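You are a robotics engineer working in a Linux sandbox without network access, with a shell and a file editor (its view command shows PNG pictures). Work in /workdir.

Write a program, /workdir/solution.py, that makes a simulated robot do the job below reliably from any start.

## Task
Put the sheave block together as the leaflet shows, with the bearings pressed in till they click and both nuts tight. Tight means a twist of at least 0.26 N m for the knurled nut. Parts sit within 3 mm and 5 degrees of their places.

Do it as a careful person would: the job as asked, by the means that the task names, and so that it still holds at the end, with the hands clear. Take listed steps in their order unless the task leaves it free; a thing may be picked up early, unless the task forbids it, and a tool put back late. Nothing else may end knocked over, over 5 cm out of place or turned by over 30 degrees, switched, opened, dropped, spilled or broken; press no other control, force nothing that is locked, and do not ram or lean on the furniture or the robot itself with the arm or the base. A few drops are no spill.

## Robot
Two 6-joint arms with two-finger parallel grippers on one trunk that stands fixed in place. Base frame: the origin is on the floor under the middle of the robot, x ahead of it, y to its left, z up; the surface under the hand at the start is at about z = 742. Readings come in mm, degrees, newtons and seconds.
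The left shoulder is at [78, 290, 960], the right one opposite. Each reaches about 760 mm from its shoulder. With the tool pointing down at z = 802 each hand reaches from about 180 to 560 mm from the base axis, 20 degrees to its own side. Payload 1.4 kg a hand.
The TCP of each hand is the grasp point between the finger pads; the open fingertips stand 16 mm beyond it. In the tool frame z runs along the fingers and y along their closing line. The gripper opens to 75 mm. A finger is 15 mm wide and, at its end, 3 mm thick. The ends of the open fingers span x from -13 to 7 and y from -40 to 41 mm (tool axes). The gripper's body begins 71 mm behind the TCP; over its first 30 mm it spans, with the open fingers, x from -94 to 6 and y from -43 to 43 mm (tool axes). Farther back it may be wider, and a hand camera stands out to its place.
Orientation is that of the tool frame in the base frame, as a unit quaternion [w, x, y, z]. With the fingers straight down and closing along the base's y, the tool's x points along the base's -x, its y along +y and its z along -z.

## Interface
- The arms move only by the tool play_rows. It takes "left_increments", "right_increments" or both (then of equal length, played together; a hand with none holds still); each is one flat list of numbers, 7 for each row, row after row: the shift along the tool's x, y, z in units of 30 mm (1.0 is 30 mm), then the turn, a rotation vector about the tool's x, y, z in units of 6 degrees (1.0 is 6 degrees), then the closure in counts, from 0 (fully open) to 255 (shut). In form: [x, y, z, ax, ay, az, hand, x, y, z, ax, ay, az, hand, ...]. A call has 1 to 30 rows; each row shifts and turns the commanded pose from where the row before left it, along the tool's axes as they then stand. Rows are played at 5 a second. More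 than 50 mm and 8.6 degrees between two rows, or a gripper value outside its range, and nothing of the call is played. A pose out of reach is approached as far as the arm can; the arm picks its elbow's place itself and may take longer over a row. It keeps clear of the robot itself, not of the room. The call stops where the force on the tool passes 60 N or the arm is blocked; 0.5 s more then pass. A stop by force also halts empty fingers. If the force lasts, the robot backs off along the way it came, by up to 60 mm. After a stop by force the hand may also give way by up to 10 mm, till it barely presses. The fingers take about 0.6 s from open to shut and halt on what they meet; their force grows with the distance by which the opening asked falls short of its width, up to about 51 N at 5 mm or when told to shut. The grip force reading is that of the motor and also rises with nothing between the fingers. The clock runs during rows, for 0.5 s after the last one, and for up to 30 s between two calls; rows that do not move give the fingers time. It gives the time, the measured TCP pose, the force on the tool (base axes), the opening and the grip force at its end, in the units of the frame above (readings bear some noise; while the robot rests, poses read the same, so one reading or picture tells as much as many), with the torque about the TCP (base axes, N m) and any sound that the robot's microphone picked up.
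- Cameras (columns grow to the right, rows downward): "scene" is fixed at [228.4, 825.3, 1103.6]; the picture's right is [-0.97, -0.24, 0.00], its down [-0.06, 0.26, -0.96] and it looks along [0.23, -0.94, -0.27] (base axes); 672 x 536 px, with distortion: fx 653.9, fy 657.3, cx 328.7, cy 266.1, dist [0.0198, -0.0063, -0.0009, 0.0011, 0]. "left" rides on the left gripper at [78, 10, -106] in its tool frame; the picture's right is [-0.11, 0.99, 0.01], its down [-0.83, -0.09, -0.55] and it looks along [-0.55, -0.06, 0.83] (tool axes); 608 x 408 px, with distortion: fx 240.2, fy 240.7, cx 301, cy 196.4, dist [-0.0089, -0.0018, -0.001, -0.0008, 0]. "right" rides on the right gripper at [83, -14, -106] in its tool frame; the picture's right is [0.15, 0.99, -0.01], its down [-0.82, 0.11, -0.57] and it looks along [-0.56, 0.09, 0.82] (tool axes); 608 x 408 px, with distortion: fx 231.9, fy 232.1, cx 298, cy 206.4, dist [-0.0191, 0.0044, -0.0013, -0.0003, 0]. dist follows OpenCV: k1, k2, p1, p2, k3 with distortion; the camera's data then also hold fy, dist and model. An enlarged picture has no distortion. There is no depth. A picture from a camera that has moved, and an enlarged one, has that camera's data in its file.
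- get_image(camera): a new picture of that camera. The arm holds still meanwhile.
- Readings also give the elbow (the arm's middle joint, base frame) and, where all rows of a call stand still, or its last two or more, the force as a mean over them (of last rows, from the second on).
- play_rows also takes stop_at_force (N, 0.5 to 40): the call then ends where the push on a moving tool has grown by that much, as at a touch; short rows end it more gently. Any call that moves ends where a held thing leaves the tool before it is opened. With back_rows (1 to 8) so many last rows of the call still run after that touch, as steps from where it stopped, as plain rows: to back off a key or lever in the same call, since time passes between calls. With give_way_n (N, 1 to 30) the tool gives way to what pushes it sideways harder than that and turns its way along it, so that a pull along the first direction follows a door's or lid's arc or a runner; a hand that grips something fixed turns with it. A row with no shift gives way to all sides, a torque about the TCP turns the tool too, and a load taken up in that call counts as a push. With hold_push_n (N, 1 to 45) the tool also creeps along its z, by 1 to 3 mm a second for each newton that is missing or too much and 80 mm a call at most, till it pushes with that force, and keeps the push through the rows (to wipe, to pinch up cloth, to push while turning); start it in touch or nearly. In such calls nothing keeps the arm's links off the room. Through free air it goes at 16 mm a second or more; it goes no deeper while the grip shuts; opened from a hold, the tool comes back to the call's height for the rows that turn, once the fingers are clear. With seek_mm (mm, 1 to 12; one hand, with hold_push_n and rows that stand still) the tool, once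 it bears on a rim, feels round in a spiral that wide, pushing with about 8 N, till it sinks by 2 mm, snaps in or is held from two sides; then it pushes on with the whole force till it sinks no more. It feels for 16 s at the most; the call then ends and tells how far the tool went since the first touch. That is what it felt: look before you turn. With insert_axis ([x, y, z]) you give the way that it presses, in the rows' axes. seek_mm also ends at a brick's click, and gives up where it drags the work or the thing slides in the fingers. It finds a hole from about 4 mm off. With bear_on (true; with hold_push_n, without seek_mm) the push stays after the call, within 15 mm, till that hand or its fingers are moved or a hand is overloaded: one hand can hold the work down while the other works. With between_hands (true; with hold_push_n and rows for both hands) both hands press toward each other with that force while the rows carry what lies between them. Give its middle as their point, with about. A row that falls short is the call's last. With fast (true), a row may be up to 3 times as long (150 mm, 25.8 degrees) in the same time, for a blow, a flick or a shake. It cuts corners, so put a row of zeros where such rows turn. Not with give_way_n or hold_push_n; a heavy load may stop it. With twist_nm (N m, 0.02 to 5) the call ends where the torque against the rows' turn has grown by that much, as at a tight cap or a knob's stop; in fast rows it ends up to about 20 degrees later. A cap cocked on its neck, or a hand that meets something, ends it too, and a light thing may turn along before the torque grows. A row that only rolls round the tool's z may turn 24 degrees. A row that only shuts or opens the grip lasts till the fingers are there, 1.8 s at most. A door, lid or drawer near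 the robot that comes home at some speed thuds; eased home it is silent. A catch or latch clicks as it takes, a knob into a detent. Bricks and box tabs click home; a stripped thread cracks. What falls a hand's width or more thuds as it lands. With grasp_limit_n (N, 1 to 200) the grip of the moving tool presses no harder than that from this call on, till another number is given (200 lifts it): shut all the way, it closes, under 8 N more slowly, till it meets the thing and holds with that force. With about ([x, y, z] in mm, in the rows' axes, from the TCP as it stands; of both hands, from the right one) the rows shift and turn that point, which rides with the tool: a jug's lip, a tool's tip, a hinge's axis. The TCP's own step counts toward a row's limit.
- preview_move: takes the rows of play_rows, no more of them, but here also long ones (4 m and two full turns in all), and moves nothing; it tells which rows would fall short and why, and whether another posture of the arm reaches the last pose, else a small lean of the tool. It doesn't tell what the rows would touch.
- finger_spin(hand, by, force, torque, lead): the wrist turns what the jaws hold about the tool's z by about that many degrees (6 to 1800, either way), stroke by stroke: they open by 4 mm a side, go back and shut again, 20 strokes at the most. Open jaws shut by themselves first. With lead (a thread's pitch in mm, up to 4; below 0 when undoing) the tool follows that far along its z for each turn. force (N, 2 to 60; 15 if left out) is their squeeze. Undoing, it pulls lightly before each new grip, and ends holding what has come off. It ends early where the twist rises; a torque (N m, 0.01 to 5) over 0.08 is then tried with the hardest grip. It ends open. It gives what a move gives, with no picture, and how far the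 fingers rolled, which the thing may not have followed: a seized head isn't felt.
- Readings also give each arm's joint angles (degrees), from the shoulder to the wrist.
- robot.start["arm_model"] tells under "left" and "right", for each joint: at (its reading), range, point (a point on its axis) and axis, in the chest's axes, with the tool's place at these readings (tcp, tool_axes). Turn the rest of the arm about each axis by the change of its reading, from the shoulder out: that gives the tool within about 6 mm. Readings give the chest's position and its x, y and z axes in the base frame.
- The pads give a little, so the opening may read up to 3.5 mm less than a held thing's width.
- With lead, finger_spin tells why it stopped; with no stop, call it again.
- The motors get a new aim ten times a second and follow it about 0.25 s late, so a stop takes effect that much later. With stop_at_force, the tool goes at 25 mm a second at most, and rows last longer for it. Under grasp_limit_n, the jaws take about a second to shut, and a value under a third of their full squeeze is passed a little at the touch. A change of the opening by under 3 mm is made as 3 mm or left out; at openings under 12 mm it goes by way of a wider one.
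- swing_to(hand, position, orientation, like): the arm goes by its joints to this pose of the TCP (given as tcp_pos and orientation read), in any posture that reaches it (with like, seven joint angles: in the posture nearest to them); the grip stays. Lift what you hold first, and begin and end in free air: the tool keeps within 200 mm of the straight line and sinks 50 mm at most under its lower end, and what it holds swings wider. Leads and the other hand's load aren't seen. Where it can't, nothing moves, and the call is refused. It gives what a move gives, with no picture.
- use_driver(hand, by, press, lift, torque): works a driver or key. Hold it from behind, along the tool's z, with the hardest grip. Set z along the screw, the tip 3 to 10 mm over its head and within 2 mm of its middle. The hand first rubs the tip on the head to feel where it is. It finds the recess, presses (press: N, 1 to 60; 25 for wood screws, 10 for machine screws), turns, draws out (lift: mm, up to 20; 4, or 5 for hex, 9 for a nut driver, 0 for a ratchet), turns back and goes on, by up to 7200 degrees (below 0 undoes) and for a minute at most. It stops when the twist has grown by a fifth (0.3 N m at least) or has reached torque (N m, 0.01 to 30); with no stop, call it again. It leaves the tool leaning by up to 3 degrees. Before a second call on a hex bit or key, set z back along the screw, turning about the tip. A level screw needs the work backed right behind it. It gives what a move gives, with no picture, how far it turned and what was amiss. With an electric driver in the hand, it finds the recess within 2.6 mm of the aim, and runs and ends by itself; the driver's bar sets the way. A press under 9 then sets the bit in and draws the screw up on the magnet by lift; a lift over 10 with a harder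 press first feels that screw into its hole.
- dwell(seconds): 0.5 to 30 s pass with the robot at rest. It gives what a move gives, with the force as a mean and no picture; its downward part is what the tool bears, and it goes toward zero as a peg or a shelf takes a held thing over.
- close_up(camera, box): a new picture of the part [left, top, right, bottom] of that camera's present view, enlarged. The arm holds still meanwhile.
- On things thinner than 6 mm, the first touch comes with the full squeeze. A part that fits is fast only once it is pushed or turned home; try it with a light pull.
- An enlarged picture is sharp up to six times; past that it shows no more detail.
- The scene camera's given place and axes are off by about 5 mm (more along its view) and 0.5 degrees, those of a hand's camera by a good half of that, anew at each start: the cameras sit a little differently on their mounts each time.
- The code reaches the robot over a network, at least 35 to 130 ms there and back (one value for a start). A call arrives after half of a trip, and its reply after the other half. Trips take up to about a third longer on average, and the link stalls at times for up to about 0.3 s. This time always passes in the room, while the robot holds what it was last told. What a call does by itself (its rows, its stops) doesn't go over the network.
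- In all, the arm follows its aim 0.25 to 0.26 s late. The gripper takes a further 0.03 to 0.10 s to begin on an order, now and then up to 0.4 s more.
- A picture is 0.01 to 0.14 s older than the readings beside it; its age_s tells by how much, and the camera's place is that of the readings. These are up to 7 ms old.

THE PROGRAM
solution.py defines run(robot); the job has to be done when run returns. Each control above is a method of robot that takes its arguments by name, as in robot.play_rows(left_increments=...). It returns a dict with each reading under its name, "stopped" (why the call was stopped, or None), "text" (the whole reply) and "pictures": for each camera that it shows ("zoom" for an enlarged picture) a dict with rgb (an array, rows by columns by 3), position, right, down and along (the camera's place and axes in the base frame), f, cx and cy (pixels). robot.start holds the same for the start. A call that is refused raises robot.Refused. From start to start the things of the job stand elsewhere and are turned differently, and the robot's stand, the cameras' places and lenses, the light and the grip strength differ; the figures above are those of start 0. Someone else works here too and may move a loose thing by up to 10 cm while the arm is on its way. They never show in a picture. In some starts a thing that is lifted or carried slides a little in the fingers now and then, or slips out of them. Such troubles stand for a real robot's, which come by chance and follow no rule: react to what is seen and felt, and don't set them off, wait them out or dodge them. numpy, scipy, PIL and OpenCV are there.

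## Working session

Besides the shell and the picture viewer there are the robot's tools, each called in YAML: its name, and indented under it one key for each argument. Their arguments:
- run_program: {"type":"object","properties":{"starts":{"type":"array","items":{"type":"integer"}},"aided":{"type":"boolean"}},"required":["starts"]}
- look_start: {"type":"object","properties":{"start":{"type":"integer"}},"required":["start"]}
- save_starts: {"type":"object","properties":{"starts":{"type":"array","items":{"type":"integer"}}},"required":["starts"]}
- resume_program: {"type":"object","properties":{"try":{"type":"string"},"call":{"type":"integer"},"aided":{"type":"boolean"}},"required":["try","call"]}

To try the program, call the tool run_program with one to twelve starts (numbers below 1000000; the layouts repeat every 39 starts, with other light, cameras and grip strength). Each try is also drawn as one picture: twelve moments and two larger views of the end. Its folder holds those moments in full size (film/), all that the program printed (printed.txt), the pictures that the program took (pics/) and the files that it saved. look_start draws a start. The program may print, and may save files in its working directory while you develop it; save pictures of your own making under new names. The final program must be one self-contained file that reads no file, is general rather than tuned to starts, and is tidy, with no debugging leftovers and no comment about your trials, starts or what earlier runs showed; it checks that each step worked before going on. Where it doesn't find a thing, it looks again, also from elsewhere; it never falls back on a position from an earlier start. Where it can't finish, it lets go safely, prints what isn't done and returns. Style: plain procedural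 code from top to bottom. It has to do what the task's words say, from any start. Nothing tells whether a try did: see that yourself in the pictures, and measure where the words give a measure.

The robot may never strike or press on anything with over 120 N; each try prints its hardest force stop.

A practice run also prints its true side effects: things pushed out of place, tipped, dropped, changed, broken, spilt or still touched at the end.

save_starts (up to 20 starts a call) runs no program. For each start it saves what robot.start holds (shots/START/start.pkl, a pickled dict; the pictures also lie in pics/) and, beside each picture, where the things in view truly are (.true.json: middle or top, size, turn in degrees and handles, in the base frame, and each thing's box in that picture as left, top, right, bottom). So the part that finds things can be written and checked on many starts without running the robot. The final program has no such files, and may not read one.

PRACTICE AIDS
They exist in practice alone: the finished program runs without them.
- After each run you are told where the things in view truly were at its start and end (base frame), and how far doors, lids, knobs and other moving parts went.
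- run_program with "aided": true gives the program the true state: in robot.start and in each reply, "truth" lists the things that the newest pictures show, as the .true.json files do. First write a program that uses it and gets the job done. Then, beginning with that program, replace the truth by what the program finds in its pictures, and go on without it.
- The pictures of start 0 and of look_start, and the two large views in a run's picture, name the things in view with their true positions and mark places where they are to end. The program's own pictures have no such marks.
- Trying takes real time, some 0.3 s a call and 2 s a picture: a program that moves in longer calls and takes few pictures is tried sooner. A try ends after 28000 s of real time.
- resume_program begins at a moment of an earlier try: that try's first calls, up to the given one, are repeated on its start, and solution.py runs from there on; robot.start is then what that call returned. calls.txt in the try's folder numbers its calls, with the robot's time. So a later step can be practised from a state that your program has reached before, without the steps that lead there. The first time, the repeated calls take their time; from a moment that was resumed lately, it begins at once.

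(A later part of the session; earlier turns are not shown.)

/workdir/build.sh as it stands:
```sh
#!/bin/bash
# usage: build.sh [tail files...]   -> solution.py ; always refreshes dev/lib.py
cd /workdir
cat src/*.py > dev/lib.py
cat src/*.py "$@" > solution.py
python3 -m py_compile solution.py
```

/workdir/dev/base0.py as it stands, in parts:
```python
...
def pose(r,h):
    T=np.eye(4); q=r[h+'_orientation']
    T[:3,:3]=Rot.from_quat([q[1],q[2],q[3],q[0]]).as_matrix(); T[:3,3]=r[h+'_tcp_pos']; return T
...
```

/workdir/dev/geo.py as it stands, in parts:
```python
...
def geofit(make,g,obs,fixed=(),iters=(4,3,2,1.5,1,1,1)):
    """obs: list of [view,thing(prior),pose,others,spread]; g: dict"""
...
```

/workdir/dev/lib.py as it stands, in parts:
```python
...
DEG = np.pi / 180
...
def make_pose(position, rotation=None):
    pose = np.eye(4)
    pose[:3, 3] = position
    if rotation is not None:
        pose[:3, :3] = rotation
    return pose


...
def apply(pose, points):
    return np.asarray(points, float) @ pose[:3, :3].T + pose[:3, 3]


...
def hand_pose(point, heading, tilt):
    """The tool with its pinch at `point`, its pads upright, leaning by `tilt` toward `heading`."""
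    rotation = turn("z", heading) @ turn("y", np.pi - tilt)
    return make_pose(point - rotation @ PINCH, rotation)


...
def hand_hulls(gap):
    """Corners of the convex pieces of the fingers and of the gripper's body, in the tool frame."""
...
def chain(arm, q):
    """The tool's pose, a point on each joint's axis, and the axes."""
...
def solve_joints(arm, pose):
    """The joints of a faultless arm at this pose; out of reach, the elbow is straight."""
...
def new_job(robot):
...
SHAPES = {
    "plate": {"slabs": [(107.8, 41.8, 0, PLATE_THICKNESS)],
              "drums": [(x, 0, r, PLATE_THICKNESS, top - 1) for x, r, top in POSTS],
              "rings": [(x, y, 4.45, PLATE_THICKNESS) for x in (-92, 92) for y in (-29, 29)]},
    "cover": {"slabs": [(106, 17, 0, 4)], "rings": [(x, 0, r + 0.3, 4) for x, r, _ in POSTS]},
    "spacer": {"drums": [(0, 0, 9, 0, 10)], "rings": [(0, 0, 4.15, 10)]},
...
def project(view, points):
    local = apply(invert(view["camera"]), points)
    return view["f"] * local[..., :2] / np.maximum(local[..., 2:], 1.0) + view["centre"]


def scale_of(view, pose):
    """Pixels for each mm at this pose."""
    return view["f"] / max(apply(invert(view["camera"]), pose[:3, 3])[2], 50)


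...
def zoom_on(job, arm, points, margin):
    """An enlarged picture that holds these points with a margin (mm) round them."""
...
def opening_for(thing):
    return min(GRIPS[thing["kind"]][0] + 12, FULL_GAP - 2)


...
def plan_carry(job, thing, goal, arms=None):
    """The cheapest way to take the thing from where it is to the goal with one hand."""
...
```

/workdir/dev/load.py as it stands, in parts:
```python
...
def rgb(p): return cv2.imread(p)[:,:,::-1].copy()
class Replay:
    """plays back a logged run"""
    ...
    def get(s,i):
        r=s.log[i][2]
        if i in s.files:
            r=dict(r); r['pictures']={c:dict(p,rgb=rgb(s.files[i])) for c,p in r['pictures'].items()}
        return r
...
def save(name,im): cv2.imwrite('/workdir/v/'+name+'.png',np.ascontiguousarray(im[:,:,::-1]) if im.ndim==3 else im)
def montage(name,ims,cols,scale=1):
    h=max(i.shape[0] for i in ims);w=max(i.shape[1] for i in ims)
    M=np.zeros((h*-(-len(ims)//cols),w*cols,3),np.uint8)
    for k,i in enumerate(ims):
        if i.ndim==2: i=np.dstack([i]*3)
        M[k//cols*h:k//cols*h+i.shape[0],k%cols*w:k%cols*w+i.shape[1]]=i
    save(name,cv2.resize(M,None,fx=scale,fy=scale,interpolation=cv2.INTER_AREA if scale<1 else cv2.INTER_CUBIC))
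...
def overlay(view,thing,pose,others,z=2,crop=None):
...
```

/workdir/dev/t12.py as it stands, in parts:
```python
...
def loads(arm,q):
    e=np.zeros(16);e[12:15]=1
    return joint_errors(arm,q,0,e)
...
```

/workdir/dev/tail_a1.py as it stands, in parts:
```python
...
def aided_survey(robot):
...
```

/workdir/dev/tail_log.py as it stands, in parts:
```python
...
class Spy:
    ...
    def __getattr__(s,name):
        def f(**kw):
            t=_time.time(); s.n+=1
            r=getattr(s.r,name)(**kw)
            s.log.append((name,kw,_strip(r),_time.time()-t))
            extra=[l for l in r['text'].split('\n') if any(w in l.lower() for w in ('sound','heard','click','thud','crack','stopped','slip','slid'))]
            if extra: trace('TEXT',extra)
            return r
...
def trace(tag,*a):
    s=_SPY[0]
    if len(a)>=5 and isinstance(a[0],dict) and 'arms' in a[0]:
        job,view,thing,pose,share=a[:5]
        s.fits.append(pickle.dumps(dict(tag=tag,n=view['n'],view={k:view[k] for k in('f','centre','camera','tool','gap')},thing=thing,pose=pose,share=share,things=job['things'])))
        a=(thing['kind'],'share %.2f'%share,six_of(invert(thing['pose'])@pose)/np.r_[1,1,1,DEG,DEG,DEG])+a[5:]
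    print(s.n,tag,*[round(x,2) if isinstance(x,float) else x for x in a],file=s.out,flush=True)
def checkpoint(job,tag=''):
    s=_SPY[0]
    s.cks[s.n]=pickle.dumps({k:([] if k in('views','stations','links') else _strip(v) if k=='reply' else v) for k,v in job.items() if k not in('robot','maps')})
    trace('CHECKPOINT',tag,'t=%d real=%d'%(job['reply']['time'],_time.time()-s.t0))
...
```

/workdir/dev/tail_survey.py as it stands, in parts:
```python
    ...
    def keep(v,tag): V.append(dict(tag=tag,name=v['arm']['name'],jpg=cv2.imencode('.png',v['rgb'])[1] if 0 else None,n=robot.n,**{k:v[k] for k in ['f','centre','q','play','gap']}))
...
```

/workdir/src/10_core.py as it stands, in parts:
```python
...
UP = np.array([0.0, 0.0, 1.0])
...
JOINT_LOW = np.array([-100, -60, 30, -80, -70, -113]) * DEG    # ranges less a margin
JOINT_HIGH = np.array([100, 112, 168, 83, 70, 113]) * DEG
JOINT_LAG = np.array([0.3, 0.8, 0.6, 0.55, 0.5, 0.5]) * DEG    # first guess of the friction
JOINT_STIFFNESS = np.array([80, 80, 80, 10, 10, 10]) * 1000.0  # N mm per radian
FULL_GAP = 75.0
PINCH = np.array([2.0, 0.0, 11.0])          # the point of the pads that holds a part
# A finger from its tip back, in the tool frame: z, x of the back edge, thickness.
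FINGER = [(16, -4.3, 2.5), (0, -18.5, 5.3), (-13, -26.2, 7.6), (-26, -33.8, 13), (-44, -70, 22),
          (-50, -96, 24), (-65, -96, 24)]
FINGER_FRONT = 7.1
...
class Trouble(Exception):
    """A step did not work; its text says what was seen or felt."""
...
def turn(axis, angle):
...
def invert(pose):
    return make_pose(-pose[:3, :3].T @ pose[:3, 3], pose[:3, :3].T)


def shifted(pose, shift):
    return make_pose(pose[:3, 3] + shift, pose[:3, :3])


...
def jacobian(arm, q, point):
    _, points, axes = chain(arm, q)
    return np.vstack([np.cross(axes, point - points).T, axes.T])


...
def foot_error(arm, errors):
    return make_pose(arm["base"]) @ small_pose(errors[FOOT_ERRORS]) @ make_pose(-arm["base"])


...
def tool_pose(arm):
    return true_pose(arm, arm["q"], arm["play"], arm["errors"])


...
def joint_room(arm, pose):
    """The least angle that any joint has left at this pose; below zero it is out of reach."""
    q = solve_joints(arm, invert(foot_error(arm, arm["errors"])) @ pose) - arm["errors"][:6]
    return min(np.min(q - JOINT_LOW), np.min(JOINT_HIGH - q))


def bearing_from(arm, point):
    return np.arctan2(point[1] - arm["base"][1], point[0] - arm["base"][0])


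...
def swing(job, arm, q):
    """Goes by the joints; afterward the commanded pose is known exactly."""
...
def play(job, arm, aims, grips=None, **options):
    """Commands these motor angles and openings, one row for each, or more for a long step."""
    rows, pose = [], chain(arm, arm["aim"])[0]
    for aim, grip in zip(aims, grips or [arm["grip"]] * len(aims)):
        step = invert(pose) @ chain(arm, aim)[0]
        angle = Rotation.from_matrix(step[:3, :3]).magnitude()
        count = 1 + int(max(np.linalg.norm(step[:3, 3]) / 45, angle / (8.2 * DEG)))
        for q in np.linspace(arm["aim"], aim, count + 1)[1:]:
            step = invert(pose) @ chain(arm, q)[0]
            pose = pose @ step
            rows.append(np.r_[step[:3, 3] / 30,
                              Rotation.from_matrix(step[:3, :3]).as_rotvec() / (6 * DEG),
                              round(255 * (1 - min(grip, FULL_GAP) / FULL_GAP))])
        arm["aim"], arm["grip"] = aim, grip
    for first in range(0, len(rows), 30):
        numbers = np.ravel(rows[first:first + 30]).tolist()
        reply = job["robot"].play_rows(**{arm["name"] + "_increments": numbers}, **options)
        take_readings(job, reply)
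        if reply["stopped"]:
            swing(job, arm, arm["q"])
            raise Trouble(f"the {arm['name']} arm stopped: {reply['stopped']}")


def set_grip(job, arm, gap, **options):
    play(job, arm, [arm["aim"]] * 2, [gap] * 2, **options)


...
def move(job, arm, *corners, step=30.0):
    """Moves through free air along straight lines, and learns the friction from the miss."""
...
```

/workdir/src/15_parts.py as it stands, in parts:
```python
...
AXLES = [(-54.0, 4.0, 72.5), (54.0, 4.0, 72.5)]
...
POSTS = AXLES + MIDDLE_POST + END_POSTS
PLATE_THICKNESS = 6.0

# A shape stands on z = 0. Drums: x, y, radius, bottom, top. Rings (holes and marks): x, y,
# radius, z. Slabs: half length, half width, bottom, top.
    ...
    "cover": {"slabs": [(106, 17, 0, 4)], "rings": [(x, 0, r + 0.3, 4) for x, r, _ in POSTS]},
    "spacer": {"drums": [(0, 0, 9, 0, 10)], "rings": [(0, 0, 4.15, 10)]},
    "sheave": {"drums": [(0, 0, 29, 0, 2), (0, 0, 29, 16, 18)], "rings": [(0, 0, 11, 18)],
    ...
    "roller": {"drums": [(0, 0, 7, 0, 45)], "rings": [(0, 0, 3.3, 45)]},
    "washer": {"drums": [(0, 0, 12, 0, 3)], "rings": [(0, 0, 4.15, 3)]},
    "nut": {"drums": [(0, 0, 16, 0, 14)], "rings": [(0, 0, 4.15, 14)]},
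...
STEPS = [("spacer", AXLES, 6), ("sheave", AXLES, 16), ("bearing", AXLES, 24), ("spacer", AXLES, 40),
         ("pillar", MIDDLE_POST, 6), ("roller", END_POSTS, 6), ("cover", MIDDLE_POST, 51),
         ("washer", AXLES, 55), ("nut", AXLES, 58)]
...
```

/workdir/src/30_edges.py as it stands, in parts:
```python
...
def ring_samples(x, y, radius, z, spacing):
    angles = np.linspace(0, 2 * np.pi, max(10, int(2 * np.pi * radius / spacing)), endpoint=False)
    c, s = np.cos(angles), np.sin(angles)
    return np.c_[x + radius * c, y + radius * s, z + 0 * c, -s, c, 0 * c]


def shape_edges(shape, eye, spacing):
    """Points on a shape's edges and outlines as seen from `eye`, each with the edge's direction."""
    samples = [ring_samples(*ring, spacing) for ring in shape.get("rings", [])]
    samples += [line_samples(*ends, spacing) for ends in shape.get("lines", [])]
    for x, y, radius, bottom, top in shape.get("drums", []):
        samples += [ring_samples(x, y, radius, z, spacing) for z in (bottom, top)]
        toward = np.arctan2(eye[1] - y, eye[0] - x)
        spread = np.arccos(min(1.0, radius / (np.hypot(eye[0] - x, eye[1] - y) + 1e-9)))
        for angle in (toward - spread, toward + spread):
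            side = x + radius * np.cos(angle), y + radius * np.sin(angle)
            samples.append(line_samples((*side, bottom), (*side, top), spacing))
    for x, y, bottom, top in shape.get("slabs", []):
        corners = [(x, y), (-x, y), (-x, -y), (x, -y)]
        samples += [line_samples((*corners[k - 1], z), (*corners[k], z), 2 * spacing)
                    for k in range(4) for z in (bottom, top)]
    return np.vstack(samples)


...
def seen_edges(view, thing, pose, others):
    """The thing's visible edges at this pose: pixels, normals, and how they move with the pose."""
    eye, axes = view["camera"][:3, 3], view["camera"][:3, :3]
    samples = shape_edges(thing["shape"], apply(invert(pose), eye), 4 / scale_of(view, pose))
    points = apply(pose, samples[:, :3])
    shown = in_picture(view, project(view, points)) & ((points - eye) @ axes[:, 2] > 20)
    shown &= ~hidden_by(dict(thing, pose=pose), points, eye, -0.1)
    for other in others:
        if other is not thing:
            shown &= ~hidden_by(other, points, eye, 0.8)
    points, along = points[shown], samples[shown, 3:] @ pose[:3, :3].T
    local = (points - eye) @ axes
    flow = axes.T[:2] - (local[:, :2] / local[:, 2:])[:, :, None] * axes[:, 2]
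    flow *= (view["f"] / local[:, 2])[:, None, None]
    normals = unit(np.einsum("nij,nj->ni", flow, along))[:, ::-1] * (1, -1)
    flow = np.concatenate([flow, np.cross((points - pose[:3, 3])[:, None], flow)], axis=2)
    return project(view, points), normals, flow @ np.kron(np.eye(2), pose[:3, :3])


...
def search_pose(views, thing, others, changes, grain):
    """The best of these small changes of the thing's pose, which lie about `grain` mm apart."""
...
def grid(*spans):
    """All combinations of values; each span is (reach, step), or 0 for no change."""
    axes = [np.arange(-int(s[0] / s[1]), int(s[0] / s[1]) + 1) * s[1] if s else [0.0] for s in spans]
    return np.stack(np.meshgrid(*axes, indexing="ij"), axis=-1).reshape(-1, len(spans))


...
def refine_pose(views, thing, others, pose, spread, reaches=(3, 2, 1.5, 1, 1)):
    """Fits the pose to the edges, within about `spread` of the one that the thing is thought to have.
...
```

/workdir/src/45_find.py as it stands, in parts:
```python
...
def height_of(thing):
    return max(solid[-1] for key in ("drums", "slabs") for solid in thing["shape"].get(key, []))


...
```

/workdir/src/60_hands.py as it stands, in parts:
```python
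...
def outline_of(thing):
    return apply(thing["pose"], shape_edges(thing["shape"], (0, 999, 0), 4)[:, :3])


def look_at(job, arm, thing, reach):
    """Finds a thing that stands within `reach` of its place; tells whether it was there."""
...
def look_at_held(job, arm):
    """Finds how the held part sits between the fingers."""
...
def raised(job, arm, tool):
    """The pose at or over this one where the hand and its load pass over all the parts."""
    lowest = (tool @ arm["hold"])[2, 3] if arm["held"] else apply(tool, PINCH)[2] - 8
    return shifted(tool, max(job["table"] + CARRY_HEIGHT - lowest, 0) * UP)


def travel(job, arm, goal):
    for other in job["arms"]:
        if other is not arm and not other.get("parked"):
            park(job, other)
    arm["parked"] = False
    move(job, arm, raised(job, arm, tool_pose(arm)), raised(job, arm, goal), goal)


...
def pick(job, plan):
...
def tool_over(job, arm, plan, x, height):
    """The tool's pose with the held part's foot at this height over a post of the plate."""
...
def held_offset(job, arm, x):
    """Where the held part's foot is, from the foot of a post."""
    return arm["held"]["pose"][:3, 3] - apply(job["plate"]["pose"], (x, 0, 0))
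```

```bash
cd /workdir && cat > dev/t28.py <<'E'
from load import *
import re
R=Replay('runs/014_start20'); job=new_job(R); arm=job['arms'][1]
m,o=pickle.load(open('runs/014_start20/prev.pkl','rb'))
print(m[:3,3])
xs=[400]+list(range(380,100,-10)); D=[]
for y,z,h,t,txt in o:
    g=re.search(r"\(row (\d+): ([^;]*); short by ([\d.]+)",txt)
    if not g: 
        P=chain(arm,solve_joints(arm,hand_pose(np.array([xs[-1],y,z]),h,t)))[0]; print('free',y,z,h/DEG,t/DEG); continue
    k=int(g[1])-1
    if 'body' not in g[2] or k==0: print(g[0],y,z,h/DEG,t/DEG); continue
    P=hand_pose(np.array([xs[k]+float(g[3]),y,z]),h,t); q=solve_joints(arm,P); pts=chain(arm,q)[1]
    D.append(np.r_[xs[k]+float(g[3]),y,z,h/DEG,t/DEG,apply(P,m[:3,3]),pts[4],pts[3],q[1:4]/DEG])
D=np.array(D); np.save('dev/keep.npy',D); np.set_printoptions(precision=0)
print(D[np.lexsort((D[:,4],D[:,2]))][::4])
E
python3 dev/t28.py | tail -75
```

```text
free -74.62839426726623 930 69.55236319737348 20.695889453292416
free 108.61214187769235 930 87.41866271297717 29.895261550856315
(row 1: the arm can't take that pose from this posture; short by 5.0 119.13533439102241 745 57.287394235954444 10.67772242519124
free -14.490547300964977 930 25.299271649024348 34.45502516108108
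free 52.159445252408204 880 107.72813332220173 16.052603098436943
free -41.948451315418595 930 38.75923339972186 10.03617916310337
free -88.86813172964753 930 77.8555550166358 10.267263877392628
free 41.06689995471072 930 33.11571499354211 28.560377557805424
free -66.97426456530513 880 31.042100595024255 25.62517182332734
free -27.125147935205632 930 -1.9634524424100708 4.973834621782667
free 0.5407025894373874 880 31.31973381363303 12.250151967250952
free -106.99773180096554 930 -4.172205009483287 21.42276465119169
free -81.01896777817637 880 93.51529078970827 1.6102447468508259
free -5.1937869901461795 930 93.81246549276861 11.072225890512271
free -75.25754843010503 880 -9.380860255538884 30.147711755724615
(row 1: joint 4 at its end (1 is at the shoulder); short by 31.0 103.1422421365354 930 0.4078582653131984 17.031200694445978
free -126.49573562434807 930 82.42430538307312 18.099377474933487
free -447.93435811000217 930 9.017485191328884 26.70021635187673
(row 1: joint 4 at its end (1 is at the shoulder); short by 53.0 102.74044788055255 930 51.46788837591595 10.216886350765332
free 51.027368322550956 880 106.2780839250526 14.933052128956103
free 119.32780613229772 930 56.43832993732583 22.588231783071013
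free -95.02794446668855 930 47.68102339475411 24.456541799575213
free -473.411489391684 930 -19.14719351656637 8.338740802737316
[[ 213.   34.  745.   46.    0.  164.  -36.  866.  245.   66.  922.  244.   66.  996.   45.   95.   40.]
 [ 254.  -96.  745.  -14.    2.  165.  -87.  863.  291. -105.  924.  290. -107.  998.   28.  127.   24.]
 [ 229.   69.  745.   80.    6.  225.  -27.  857.  234.   96.  926.  231.   90.  999.   48.   90.   37.]
 [ 270. -455.  745.  -31.    9.  176. -414.  852.  285. -464.  927.  276. -457. 1000.   22.  136.   13.]
 [ 255. -414.  745.  -51.   11.  179. -340.  847.  261. -422.  928.  250. -415. 1000.   15.  147.    7.]
 [ 286. -359.  745.   17.   13.  186. -404.  844.  291. -358.  928.  277. -354. 1000.   15.  146.    7.]
 [ 296. -399.  745.   -1.   15.  183. -409.  840.  294. -399.  928.  277. -392. 1000.   18.  144.    5.]
 [ 214. -434.  745.   25.   18.  114. -495.  835.  206. -438.  928.  199. -432. 1001.   10.  154.    9.]
 [ 250. -308.  745.   53.   23.  186. -416.  823.  234. -330.  926.  220. -328.  998.    6.  161.    3.]
 [ 233.   37.  745.   80.   31.  222.  -97.  807.  224.  -13.  921.  206.  -44.  985.   29.  129.   -8.]
 [ 323.  -49.  745.   -1.   34.  186.  -60.  799.  262.  -48.  917.  244.  -70.  986.   29.  129.   -1.]
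 [ 292.   94.  745.   37.   35.  189.    1.  795.  240.   55.  916.  222.   19.  978.   39.  112.   -4.]
 [ 217. -352.  760.  -51.    3.  151. -290.  877.  241. -381.  939.  238. -380. 1013.    7.  152.   18.]
 [ 231.   19.  760.   92.    6.  248.  -77.  872.  230.   46.  941.  227.   40. 1014.   37.  104.   33.]
 [ 230.   13.  760.   69.   13.  203.  -93.  860.  232.   19.  943.  224.    4. 1015.   32.  114.   21.]
 [ 287.   74.  760.   17.   16.  182.   29.  854.  283.   73.  943.  275.   60. 1015.   45.   91.   33.]
 [ 298. -179.  760.  -21.   19.  183. -149.  848.  285. -174.  942.  271. -181. 1015.   15.  141.   11.]
 [ 296. -336.  760.  -29.   21.  183. -289.  843.  278. -326.  942.  254. -323. 1012.    8.  152.    0.]
 [ 229.   12.  760.   89.   23.  239. -112.  839.  228.  -15.  941.  215.  -37. 1010.   26.  126.    8.]
 [ 270.   80.  760.   45.   27.  187.  -21.  830.  242.   52.  938.  227.   23. 1005.   36.  109.    8.]
 [ 305. -320.  760.  -31.   30.  184. -263.  824.  264. -295.  937.  232. -296. 1003.    6.  158.  -10.]
 [ 308.  -67.  760.   25.   33.  189. -136.  815.  254.  -92.  933.  228. -120.  996.   20.  141.  -12.]
 [ 220. -263.  790.   60.    0.  189. -342.  911.  243. -224.  967.  243. -224. 1041.    1.  149.   30.]
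 [ 185. -368.  790.   -7.    6.   89. -369.  902.  213. -372.  971.  207. -369. 1044.   -8.  157.   26.]
 [ 222.  -45.  790.   52.   10.  168. -134.  895.  231.  -34.  972.  224.  -44. 1045.   20.  124.   26.]
 [ 237.   57.  790.  114.   14.  295.  -39.  887.  236.   58.  973.  231.   48. 1046.   35.  100.   36.]
 [ 229.   38.  790.   98.   16.  258.  -72.  884.  229.   35.  973.  222.   20. 1045.   30.  109.   29.]
 [ 228. -397.  790.  -31.   19.  119. -347.  877.  215. -389.  972.  194. -377. 1042.  -10.  158.   12.]
 [ 232. -420.  790.  -29.   23.  117. -370.  869.  209. -407.  971.  185. -390. 1039.   -9.  159.    7.]
 [ 274. -358.  790.  -42.   27.  169. -281.  860.  245. -332.  969.  216. -327. 1037.   -7.  158.    6.]
 [ 210. -449.  790.    7.   29.   80. -479.  855.  164. -455.  967.  154. -440. 1039.   -5.  156.   15.]
 [ 251. -312.  790.   55.   35.  182. -432.  842.  215. -363.  962.  204. -359. 1035.   -7.  159.   20.]
 [ 181. -154.  835.  -15.    5.   88. -142.  949.  212. -162. 1015.  209. -164. 1089.   -7.  143.   42.]
 [ 209. -132.  835.   73.    8.  192. -231.  944.  215. -111. 1017.  209. -118. 1090.    0.  136.   37.]
 [ 250. -261.  835.    3.   13.  141. -280.  934.  254. -261. 1018.  238. -264. 1090.  -12.  147.   33.]
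 [ 210. -135.  835.   91.   16.  224. -249.  927.  210. -141. 1018.  199. -152. 1090.   -7.  142.   33.]
 [ 204.   22.  835.   40.   20.  120.  -64.  920.  190.   11. 1017.  181.  -10. 1087.   17.  117.   28.]
 [ 214.  -44.  835.   78.   25.  200. -172.  909.  207.  -78. 1015.  190. -103. 1082.    2.  136.   18.]
 [ 250. -228.  835.   13.   29.  125. -271.  901.  206. -238. 1012.  174. -252. 1077.  -27.  159.   20.]
 [ 214. -435.  835.  -79.   30.  175. -307.  898.  204. -388. 1011.  181. -374. 1080.  -22.  155.   25.]
 [ 205.  -65.  835.   27.   34.   89. -140.  889.  151.  -93. 1007.  137. -125. 1073.   -7.  147.   12.]
 [ 193. -394.  880.  -48.    5.  121. -333.  994.  214. -417. 1060.  209. -413. 1134.  -16.  138.   53.]
 [ 141. -460.  880.  -72.   10.   96. -364.  984.  145. -472. 1062.  139. -460. 1135.  -18.  139.   48.]
 [ 115.  -24.  880.   -8.   16.    0.  -21.  973.  110.  -23. 1063.  110.  -24. 1137.    5.  119.   56.]
 [ 156. -157.  880.   77.   26.  141. -286.  951.  148. -193. 1059.  129. -217. 1127.  -37.  151.   43.]
 [ 246. -182.  880.   28.   28.  136. -255.  947.  207. -202. 1058.  178. -222. 1123.  -27.  148.   31.]
 [ 151. -466.  880.  -87.   35.  130. -329.  932.  147. -403. 1052.  124. -376. 1116.  -40.  154.   37.]
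 [ 166. -257.  930.  -35.    8.   76. -211. 1038.  183. -269. 1112.  177. -270. 1185.  -35.  137.   73.]
 [ 196. -287.  930.   -9.   13.   87. -283. 1030.  202. -288. 1113.  186. -289. 1185.  -33.  136.   65.]
 [ 211. -200.  930.   38.   22.  122. -287. 1011.  192. -215. 1111.  169. -230. 1180.  -33.  137.   54.]
 [ 197. -430.  930.  -58.   27.  117. -327. 1000.  176. -397. 1109.  152. -376. 1175.  -35.  139.   51.]
 [ 182. -275.  930.  -30.   36.   56. -216.  979.  125. -241. 1100.  113. -252. 1173.  -48.  144.   73.]]
```

```bash
cd /workdir && cat > dev/t29.py <<'E'
from load import *
import collections,sys
R=Replay(sys.argv[1]); T=collections.defaultdict(list); t=0
for n,kw,r,dt in R.log:
    t2=r.get('time',t); T[n].append((dt,t2-t)); t=t2
for k,v in T.items(): v=np.array(v); print(k,len(v),v.sum(0))
E
python3 dev/t29.py runs/013_start1; python3 - <<'E'
import numpy as np
D=np.load('/workdir/dev/keep.npy'); np.set_printoptions(precision=0,suppress=True,linewidth=170)
cam=D[:,5:8]
room=np.minimum.reduce([np.maximum(cam[:,0]-195,cam[:,2]-890),np.hypot(cam[:,0]-60,cam[:,1]+300)-150,D[:,0]-245,(152-D[:,15])*4])
print(len(D),D[room>0]); print(room[room>0])
E
```

```text
swing_to 2 [1.46 2.5 ]
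play_rows 151 [329.29 368.9 ]
get_image 24 [21.59  0.  ]
close_up 120 [66.56  0.  ]
205 []
[]
```

```bash
cd /workdir && cat >> dev/load.py <<'E'
def fits(run,n0=0):
    R=Replay(run); out=[]
    for b in pickle.load(open(run+'/fits.pkl','rb')):
        f=pickle.loads(b); v=f['view']; v['rgb']=rgb(R.files[f['n']-1-n0]); free=np.ones(v['rgb'].shape[:2],np.uint8)
        for c in hand_hulls(v['gap']): cv2.fillConvexPoly(free,cv2.convexHull(np.round(project(v,apply(v['tool'],c))).astype(np.int32)),0)
        m=3+2*int(v['f']*.004); v['free']=cv2.erode(free,np.ones((m,m),np.uint8))
        for t in f['things']+[f['thing']]:
            if t['kind'] in SHAPES: t['shape']=SHAPES[t['kind']]
        out.append(f)
    return out
E
cat > dev/t30.py <<'E'
from load import *
F=fits('runs/013_start1'); ims=[]
for f in F:
    if f['n'] in (129,170,197,204,240,268): ims.append(overlay(f['view'],f['thing'],f['pose'],f['things'],1))
montage('a',ims,2)
E
python3 dev/t30.py; cat dev/geo.py
```

```text
from load import *
def geofit(make,g,obs,fixed=(),iters=(4,3,2,1.5,1,1,1)):
    """obs: list of [view,thing(prior),pose,others,spread]; g: dict"""
    keys=[k for k in g if k not in fixed]
    for reach in iters:
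        Hs=np.eye(len(keys))*.1;bs=np.zeros(len(keys));SH=[]
        for o in obs:
            view,thing,pose,others,spread=o; thing['shape']=make(g)
            pose,sh,Hp=refine_pose([view],thing,others,pose,spread,(reach,reach)); o[2]=pose; SH.append(sh)
            eye=view['camera'][:3,3]; sp=4*np.linalg.norm(eye-pose[:3,3])/view['f']; e=apply(invert(pose),eye)
            px,n,flow=seen_edges(view,thing,pose,others)
            if len(px)<10: continue
            allp=project(view,apply(pose,shape_edges(make(g),e,sp)[:,:3]))
            idx=[np.argmin(abs(allp-p).sum(1)) for p in px]
            try: Jg=np.array([np.sum((project(view,apply(pose,shape_edges(make({**g,k:g[k]+1e-5}),e,sp)[:,:3]))-allp)[idx]*n,1)/1e-5 for k in keys]).T
            except ValueError: continue
            off,c=nearest_edges(view,px,n,reach); w=c/(1+(off/reach)**2)**2/EDGE_NOISE**2
            Jp=np.einsum('ni,nij->nj',n,flow); Hp=(Jp.T*w)@Jp+np.diag(np.array(spread,float)**-2); X=(Jg.T*w)@Jp
            Hs+=(Jg.T*w)@Jg-X@np.linalg.solve(Hp,X.T); gone=invert(thing['pose'])@pose; gone=np.r_[gone[:3,3],cv2.Rodrigues(gone[:3,:3])[0].ravel()]; bs+=(Jg.T*w)@off-X@np.linalg.solve(Hp,(Jp.T*w)@off-gone/np.array(spread,float)**2)
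        d=np.linalg.solve(Hs,bs)
        for k,x in zip(keys,d): g[k]+=np.clip(x,-1,1)
    print('share',np.round(np.percentile(SH,[0,10,50,100]),2),' '.join('%s=%.2f(%.2f)'%(k,g[k],s) for k,s in zip(keys,np.sqrt(np.diag(np.linalg.inv(Hs))))))
    return g
```

View /workdir/v/a.png

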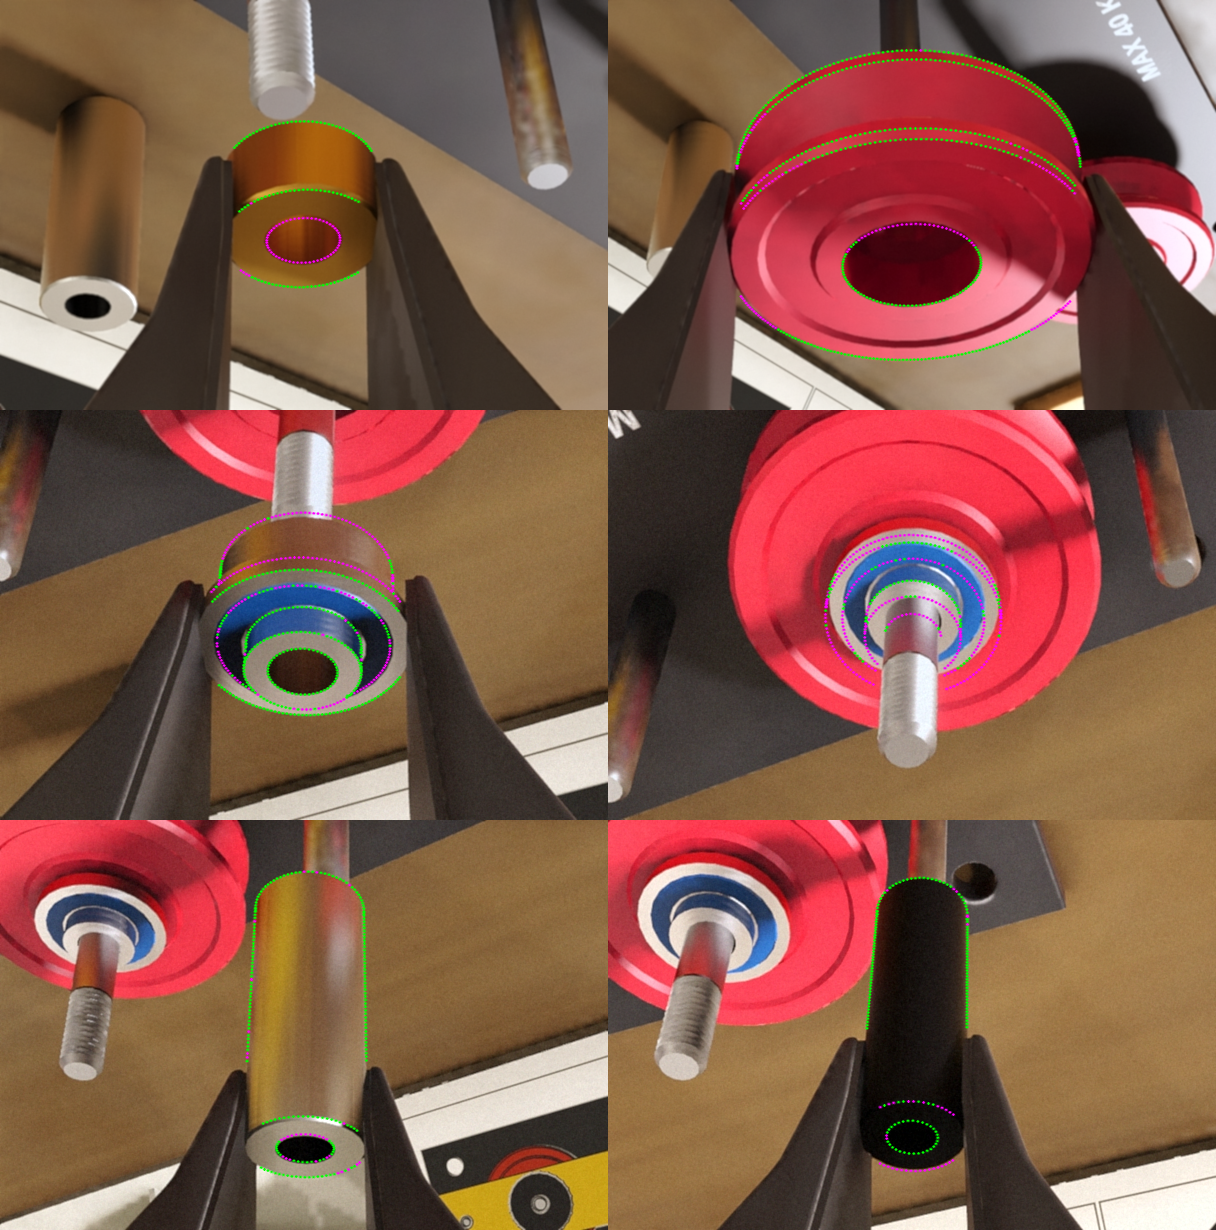

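```bash
cd /workdir && python3 - <<'E'
p='src/30_edges.py'; s=open(p).read()
s=s.replace('''        samples += [ring_samples(x, y, radius, z, spacing) for z in (bottom, top)]
''','''        samples += [ring_samples(x, y, radius - bevel, z, spacing) for z in (bottom + bevel, top - bevel)]
''')
s=s.replace('''    for x, y, radius, bottom, top in shape.get("drums", []):
        samples +=''','''    bevel = shape.get("bevel", 0.0)
    for x, y, radius, bottom, top in shape.get("drums", []):
        samples +=''')
s=s.replace("points, eye, -0.1)","points, eye, -0.1 - thing[\"shape\"].get(\"bevel\", 0))")
open(p,'w').write(s)
p='dev/geo.py'; s=open(p).read()
s=s.replace("sp=4*np.linalg.norm(eye-pose[:3,3])/view['f']","sp=4/scale_of(view,pose)")
open(p,'w').write(s)
E
./build.sh; cat > dev/t31.py <<'E'
from geo import *
import sys
F=[]
for r in sys.argv[2:]:
    ck=pickle.load(open(r+'/cks.pkl','rb')); table=pickle.loads(ck[min(ck)])['table']
    F+=[dict(f,table=table) for f in fits(r)]
M={'spacer':(lambda g:dict(bevel=g['b'],drums=[(0,0,g['r'],0,g['h'])],rings=[(0,0,g['ri'],g['h'])]),dict(b=.1,r=9,h=10,ri=4.35)),
'pillar':(lambda g:dict(bevel=g['b'],drums=[(0,0,g['r'],0,g['h'])],rings=[(0,0,g['ri'],g['h'])]),dict(b=.1,r=9,h=45,ri=4.2)),
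'roller':(lambda g:dict(bevel=g['b'],drums=[(0,0,g['r'],0,g['h'])],rings=[(0,0,g['ri'],g['h'])]),dict(b=.1,r=7,h=45,ri=3.3)),
'washer':(lambda g:dict(bevel=g['b'],drums=[(0,0,g['r'],0,g['h'])],rings=[(0,0,g['ri'],g['h'])]),dict(b=.1,r=12,h=3,ri=4.3)),
'nut':(lambda g:dict(bevel=g['b'],drums=[(0,0,g['r'],0,g['h'])],rings=[(0,0,g['ri'],g['h'])]),dict(b=.3,r=16,h=14,ri=4.3)),
'sheave':(lambda g:dict(bevel=g['b'],drums=[(0,0,g['r'],0,g['t']),(0,0,g['r'],g['h']-g['t'],g['h'])],rings=[(0,0,g['ri'],g['h'])],cores=[(0,0,24,0,18)]),dict(b=.1,r=29,h=18,t=2,ri=11)),
'bearing':(lambda g:dict(bevel=g['b'],drums=[(0,0,g['r0'],g['z0'],10),(0,0,g['r'],g['z1'],g['z2']),(0,0,g['r2'],g['z2'],g['h'])],rings=[(0,0,g['ri'],g['h']),(0,0,g['rb'],g['z2'])]),dict(b=.05,r0=11,z0=.7,r=13,z1=10.3,z2=12,r2=7,h=16,ri=4.2,rb=10.8))}
for k in sys.argv[1].split(','):
    mk,g=M[k]
    for fixed in (('r','h'),('h',)):
        obs=[];Z=[]
        for f in F:
            t=dict(f['thing'])
            if t['kind']!=k or 'seat' in t or f['share']<.4: continue
            oth=[o for o in f['things'] if o is not f['thing'] and np.linalg.norm(o['pose'][:3,3]-t['pose'][:3,3])<110]
            if f['tag']=='look': t['pose']=make_pose([*t['pose'][:2,3],f['table']+t['rest']]); obs.append([f['view'],t,f['pose'],oth,[9,9,.6,.003,.003,.01]]); Z.append(obs[-1])
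            else: obs.append([f['view'],t,f['pose'],oth,[9,9,3,.01,.05,.01]])
        print(k,len(obs),end=' '); geofit(mk,dict(g),obs,fixed,(3,2,1.5,1,1))
        dz=np.array([o[2][2,3]-o[1]['pose'][2,3] for o in Z]); print('    dz',dz.mean().round(2),dz.std().round(2))
E
time python3 dev/t31.py spacer,pillar,roller,sheave,bearing runs/013_start{0,1,20}
```

```text
spacer 24 share [0.68 0.75 0.88 0.95] b=0.20(0.01) ri=4.30(0.01)
    dz 0.35 0.31
spacer 24 share [0.75 0.78 0.85 0.95] b=0.36(0.01) r=9.35(0.02) ri=4.30(0.01)
    dz 0.07 0.26
pillar 6 share [0.81 0.82 0.84 0.86] b=0.13(0.02) ri=4.20(0.03)
    dz 0.47 0.02
pillar 6 share [0.78 0.8  0.84 0.88] b=0.11(0.02) r=9.02(0.02) ri=4.21(0.04)
    dz 0.29 0.05
roller 10 share [0.82 0.83 0.89 0.97] b=0.13(0.02) ri=3.36(0.02)
    dz -0.74 0.1
roller 10 share [0.85 0.85 0.88 0.97] b=0.15(0.02) r=6.94(0.02) ri=3.33(0.02)
    dz -0.36 0.1
sheave 21 share [0.61 0.63 0.7  0.77] b=0.12(0.01) t=2.20(0.02) ri=11.07(0.02)
    dz -0.62 0.31
sheave 21 share [0.6  0.61 0.69 0.77] b=0.12(0.02) r=28.89(0.04) t=2.21(0.03) ri=11.04(0.02)
    dz -0.32 0.37
bearing 12 share [0.77 0.79 0.81 0.84] b=0.02(0.01) r0=11.00(0.03) z0=0.96(0.05) z1=10.56(0.06) z2=12.02(0.02) r2=7.01(0.01) ri=4.16(0.01) rb=10.81(0.01)
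    dz 0.26 0.24
bearing 12 share [0.77 0.79 0.81 0.84] b=0.03(0.01) r0=11.03(0.03) z0=0.91(0.06) r=13.04(0.03) z1=10.54(0.06) z2=12.02(0.02) r2=7.03(0.02) ri=4.17(0.01) rb=10.84(0.02)
    dz 0.01 0.24
real	0m13.414s
user	0m13.317s
sys	0m0.263s
```

```bash
cd /workdir && python3 - <<'E'
p='src/30_edges.py'; s=open(p).read()
s=s.replace('''        samples += [ring_samples(x, y, radius - bevel, z, spacing) for z in (bottom + bevel, top - bevel)]
''','''        samples += [ring_samples(x, y, radius, z, spacing) for z in (bottom, top)]
''').replace('''    bevel = shape.get("bevel", 0.0)
''','').replace("points, eye, -0.1 - thing[\"shape\"].get(\"bevel\", 0))","points, eye, -0.1)")
open(p,'w').write(s)
p='src/15_parts.py'; s=open(p).read()
a=s.index('    "spacer": {'); b=s.index('    "washer": {')
s=s[:a]+'''    "spacer": {"drums": [(0, 0, 9, 0.35, 9.65)], "rings": [(0, 0, 4.3, 10)]},
    "sheave": {"drums": [(0, 0, 28.85, 0.2, 2.1), (0, 0, 28.85, 15.9, 17.8)], "rings": [(0, 0, 11.05, 18)],
               "cores": [(0, 0, 24, 0, 18)]},
    "bearing": {"drums": [(0, 0, 11, 0.9, 10.5), (0, 0, 13, 10.5, 12), (0, 0, 7, 12, 16)],
                "rings": [(0, 0, 4.15, 16), (0, 0, 10.8, 12)]},
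    "pillar": {"drums": [(0, 0, 9, 0.3, 44.7)], "rings": [(0, 0, 4.2, 45)]},
    "roller": {"drums": [(0, 0, 6.93, 0.3, 44.7)], "rings": [(0, 0, 3.3, 45)]},
'''+s[b:]
s=s.replace('PLATE_THICKNESS = 6.0\n','PLATE_THICKNESS = 6.0\nTHREAD_END = 54.0                           # a part can catch on the step there\n')
open(p,'w').write(s)
p='src/45_find.py'; s=open(p).read()
s=s.replace('''max(solid[-1] for key in ("drums", "slabs") for solid in thing["shape"].get(key, []))''','''max(solid[-1] for key in ("drums", "slabs", "rings") for solid in thing["shape"].get(key, []))''')
open(p,'w').write(s)
p='src/10_core.py'; s=open(p).read()
s=s.replace('''    """The least angle that any joint has left at this pose; below zero it is out of reach."""
    q = solve_joints(arm, invert(foot_error(arm, arm["errors"])) @ pose) - arm["errors"][:6]
    return min(np.min(q - JOINT_LOW), np.min(JOINT_HIGH - q))''','''    """The angle left before a joint ends or the hand meets the trunk; below zero it is out of reach."""
    q = solve_joints(arm, invert(foot_error(arm, arm["errors"])) @ pose) - arm["errors"][:6]
    eye = apply(chain(arm, q)[0], arm["mount"][:3, 3])
    free = min(max(eye[0] - TRUNK_FRONT, eye[2] - TRUNK_TOP),
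               np.linalg.norm((eye - arm["base"])[:2]) - SHOULDER_ROOM)
    return min(np.min(q - JOINT_LOW), np.min(JOINT_HIGH - q), 0.5 * DEG * free)''')
s=s.replace("JOINT_HIGH = np.array([100, 112, 168,","JOINT_HIGH = np.array([100, 112, 153,")
s=s.replace("FULL_GAP = 75.0\n","TRUNK_FRONT, TRUNK_TOP, SHOULDER_ROOM = 195.0, 890.0, 150.0    # bounds for a hand's camera\nFULL_GAP = 75.0\n")
s=s.replace('''        if reply["stopped"]:
            swing(job, arm, arm["q"])
            raise Trouble(f"the {arm['name']} arm stopped: {reply['stopped']}")''','''        if reply["stopped"] or "out of reach" in reply["text"]:
            swing(job, arm, arm["q"])
            raise Trouble(f"the {arm['name']} arm stopped: {reply['stopped'] or 'out of reach'}")''')
open(p,'w').write(s)
p='dev/tail_log.py'; s=open(p).read()
a=s.index("            extra=["); b=s.index("            if extra")
s=s[:a]+'''            extra=[(k,v) for k,v in r.items() if not k.startswith(('left_','right_','chest','text','time','truth','pictures')) and 'joints allow' not in k and v]
'''+s[b:]
open(p,'w').write(s)
E
cat >> src/60_hands.py <<'E'
def feel_for_hole(job, arm, x, level):
    """Slides the held part to and fro with the wrist, on the rim that bears it, till it sinks under `level`."""
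    frame = turn("z", -arm["q"][0])
    levers = (frame @ jacobian(arm, arm["q"], arm["held"]["pose"][:3, 3])[:3])[[0, 1], [3, 4]]
    rest, offset = arm["aim"], frame @ held_offset(job, arm, x)
    way, aside = -1 if offset[0] > 0 else 1, 0.0
    ends = {1: 5 - offset[0], -1: -5 - offset[0]}
    for count, lane in enumerate((0, 0, 0, 0, 0, 0, 1.3, 1.3, 1.3, -1.3, -1.3, -1.3)):
        aside = np.clip(aside + 1.5 * (lane - offset[1]), -7, 7)
        roll = 1.5 * DEG * (0, 0, 1, -1)[count % 4] * (arm["held"]["kind"] == "cover")
        aim = rest + np.r_[0, 0, 0, np.array([ends[way], aside]) / levers, roll]
        play(job, arm, list(np.linspace(arm["aim"], aim, 9)[1:]))
        offset = frame @ held_offset(job, arm, x)
        trace("feel", ends[way], aside, offset, frame @ job["reply"][arm["name"] + "_ft_force"])  #D
        if offset[2] < level:
            return True
        ends[way] = np.clip(ends[way] + 3 * way - offset[0], -18, 18)
        way = -way
    return False


def thread_on(job, plan, post, floor):
    """Brings the held part over its post and lowers it to just over `floor`."""
    arm, (x, _, top) = plan["arm"], post
    frame = turn("z", -bearing_from(arm, job["plate"]["pose"][:3, 3]))  #D
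    travel(job, arm, tool_over(job, arm, plan, x, top + 10))
    for _ in range(4):
        look_at(job, arm, job["plate"], 5)
        look_at_held(job, arm)
        move(job, arm, *(tool_over(job, arm, plan, x, top + rise) for rise in (5, -10)), step=2.5)
        trace("down", frame @ held_offset(job, arm, x) - top * UP, frame @ job["reply"][arm["name"] + "_ft_force"])  #D
        if held_offset(job, arm, x)[2] < top - 5 or feel_for_hole(job, arm, x, top - 5):
            break
        move(job, arm, tool_over(job, arm, plan, x, top + 14), step=6)
    else:
        raise Trouble(f"the {arm['held']['kind']} does not go onto its post")
    bias = np.clip(held_offset(job, arm, x), -1.5, 1.5) * (1, 1, 0)
    for level in [THREAD_END - 10] * (post in AXLES and floor < THREAD_END - 10) + [floor]:
        move(job, arm, shifted(tool_over(job, arm, plan, x, level), bias), step=6)
        trace("lower", level, frame @ held_offset(job, arm, x), frame @ job["reply"][arm["name"] + "_ft_force"])  #D
        if held_offset(job, arm, x)[2] > level + 5 and not feel_for_hole(job, arm, x, level + 5):
            break


def let_go(job, arm):
    thing, arm["held"] = arm["held"], None
    play(job, arm, [arm["q"] - arm["droop"]] * 3, [arm["grip"]] + [opening_for(thing)] * 2)
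    move(job, arm, raised(job, arm, tool_pose(arm)), step=15)


def height_over_seat(job, arm, thing):
    """How far over its seat a part is seen on its post; infinite if it is not seen there."""
    look_at(job, arm, job["plate"], 5)
    seat = thing["pose"] = job["plate"]["pose"] @ thing["seat"]
    view = zoom_on(job, arm, np.vstack([outline_of(thing), outline_of(thing) + 12 * UP]), 4)
    pose = search_pose([view], thing, job["things"], grid((1, 0.5), (1, 0.5), (6, 0.5), 0, 0, 0), 0.8)
    pose, share, _ = refine_pose([view], thing, job["things"], pose, [0.4, 0.4, 5, DEG, DEG, 0.01])
    trace("seat", job, view, thing, pose, share)  #D
    return pose[2, 3] - seat[2, 3] if share > 0.4 else np.inf


def pushing(arm, point, newtons):
    """How far the motors have to aim past where they stand to press down on this point."""
    return -newtons * jacobian(arm, arm["q"], point)[2] / JOINT_STIFFNESS


def press_home(job, thing):
    """Presses a bearing into its sheave with the fingertips on its flange; tells whether it clicked."""
    plan = plan_carry(job, thing, thing["pose"])
    arm, corner = plan["arm"], np.array([FINGER_FRONT - 1, 0, FINGER[0][0]])

    def tips_at(height):
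        tool = hand_pose(apply(thing["pose"], height * UP), plan["put"], plan["tilt"])
        return tool @ make_pose(PINCH - corner)

    arm["grip"] = 20
    travel(job, arm, tips_at(28))
    look_at(job, arm, job["plate"], 5)
    move(job, arm, tips_at(22), tips_at(11), step=4)
    set_grip(job, arm, 0, grasp_limit_n=25)
    rest, clicked = arm["aim"], False
    frame = turn("z", -arm["q"][0])  #D
    trace("press", arm["name"], plan["tilt"] / DEG, arm["gap"], frame @ (apply(tool_pose(arm), corner) - thing["pose"][:3, 3]))  #D
    for _ in range(14):
        step = pushing(arm, apply(tool_pose(arm), corner), 2.0)
        play(job, arm, [arm["aim"] + k * step for k in (1, 2, 3)])
        clicked = "click" in job["reply"]["text"]
        trace(" ", frame @ (apply(tool_pose(arm), corner) - thing["pose"][:3, 3]), frame @ job["reply"][arm["name"] + "_ft_force"], (arm["aim"] - arm["q"]) / DEG)  #D
        if clicked or np.linalg.norm(job["reply"][arm["name"] + "_ft_force"]) > 50:
            break
    play(job, arm, list(np.linspace(arm["aim"], rest, 6)) + [rest] * 2, [0] * 6 + [22] * 2)
    move(job, arm, raised(job, arm, tool_pose(arm)), step=15)
    return clicked


E
cat > dev/tail_m1.py <<'E'
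def main(robot,job):
    if job is None:
        job=aided_survey(robot); job['done']=0
    todo=[(k,p,z) for k,ps,z in STEPS for p in ps]
    for kind,post,seat in todo[job['done']:]:
        checkpoint(job,kind)
        if kind=='nut': break
        x=post[0]
        goal=job['plate']['pose']@make_pose((x,0,seat+5*(kind in('bearing','washer'))))
        plan=min((plan_carry(job,t,goal) for t in job['things'] if t['kind']==kind and 'seat' not in t),key=lambda p:p['cost'])
        arm,thing=plan['arm'],plan['thing']
        trace('plan',arm['name'],plan['cost'],np.array([plan['tilt'],plan['take'],plan['put']])/DEG)
        pick(job,plan)
        thread_on(job,plan,post,seat+{'bearing':7,'washer':4}.get(kind,1))
        let_go(job,arm); thing['seat']=make_pose((x,0,seat))
        height_over_seat(job,arm,thing)
        if kind=='bearing':
            press_home(job,thing); height_over_seat(job,[a for a in job['arms'] if not a['parked']][0],thing)
        job['done']+=1
E
./build.sh dev/tail_log.py dev/tail_a1.py dev/tail_m1.py
```

```text
(no output)
```

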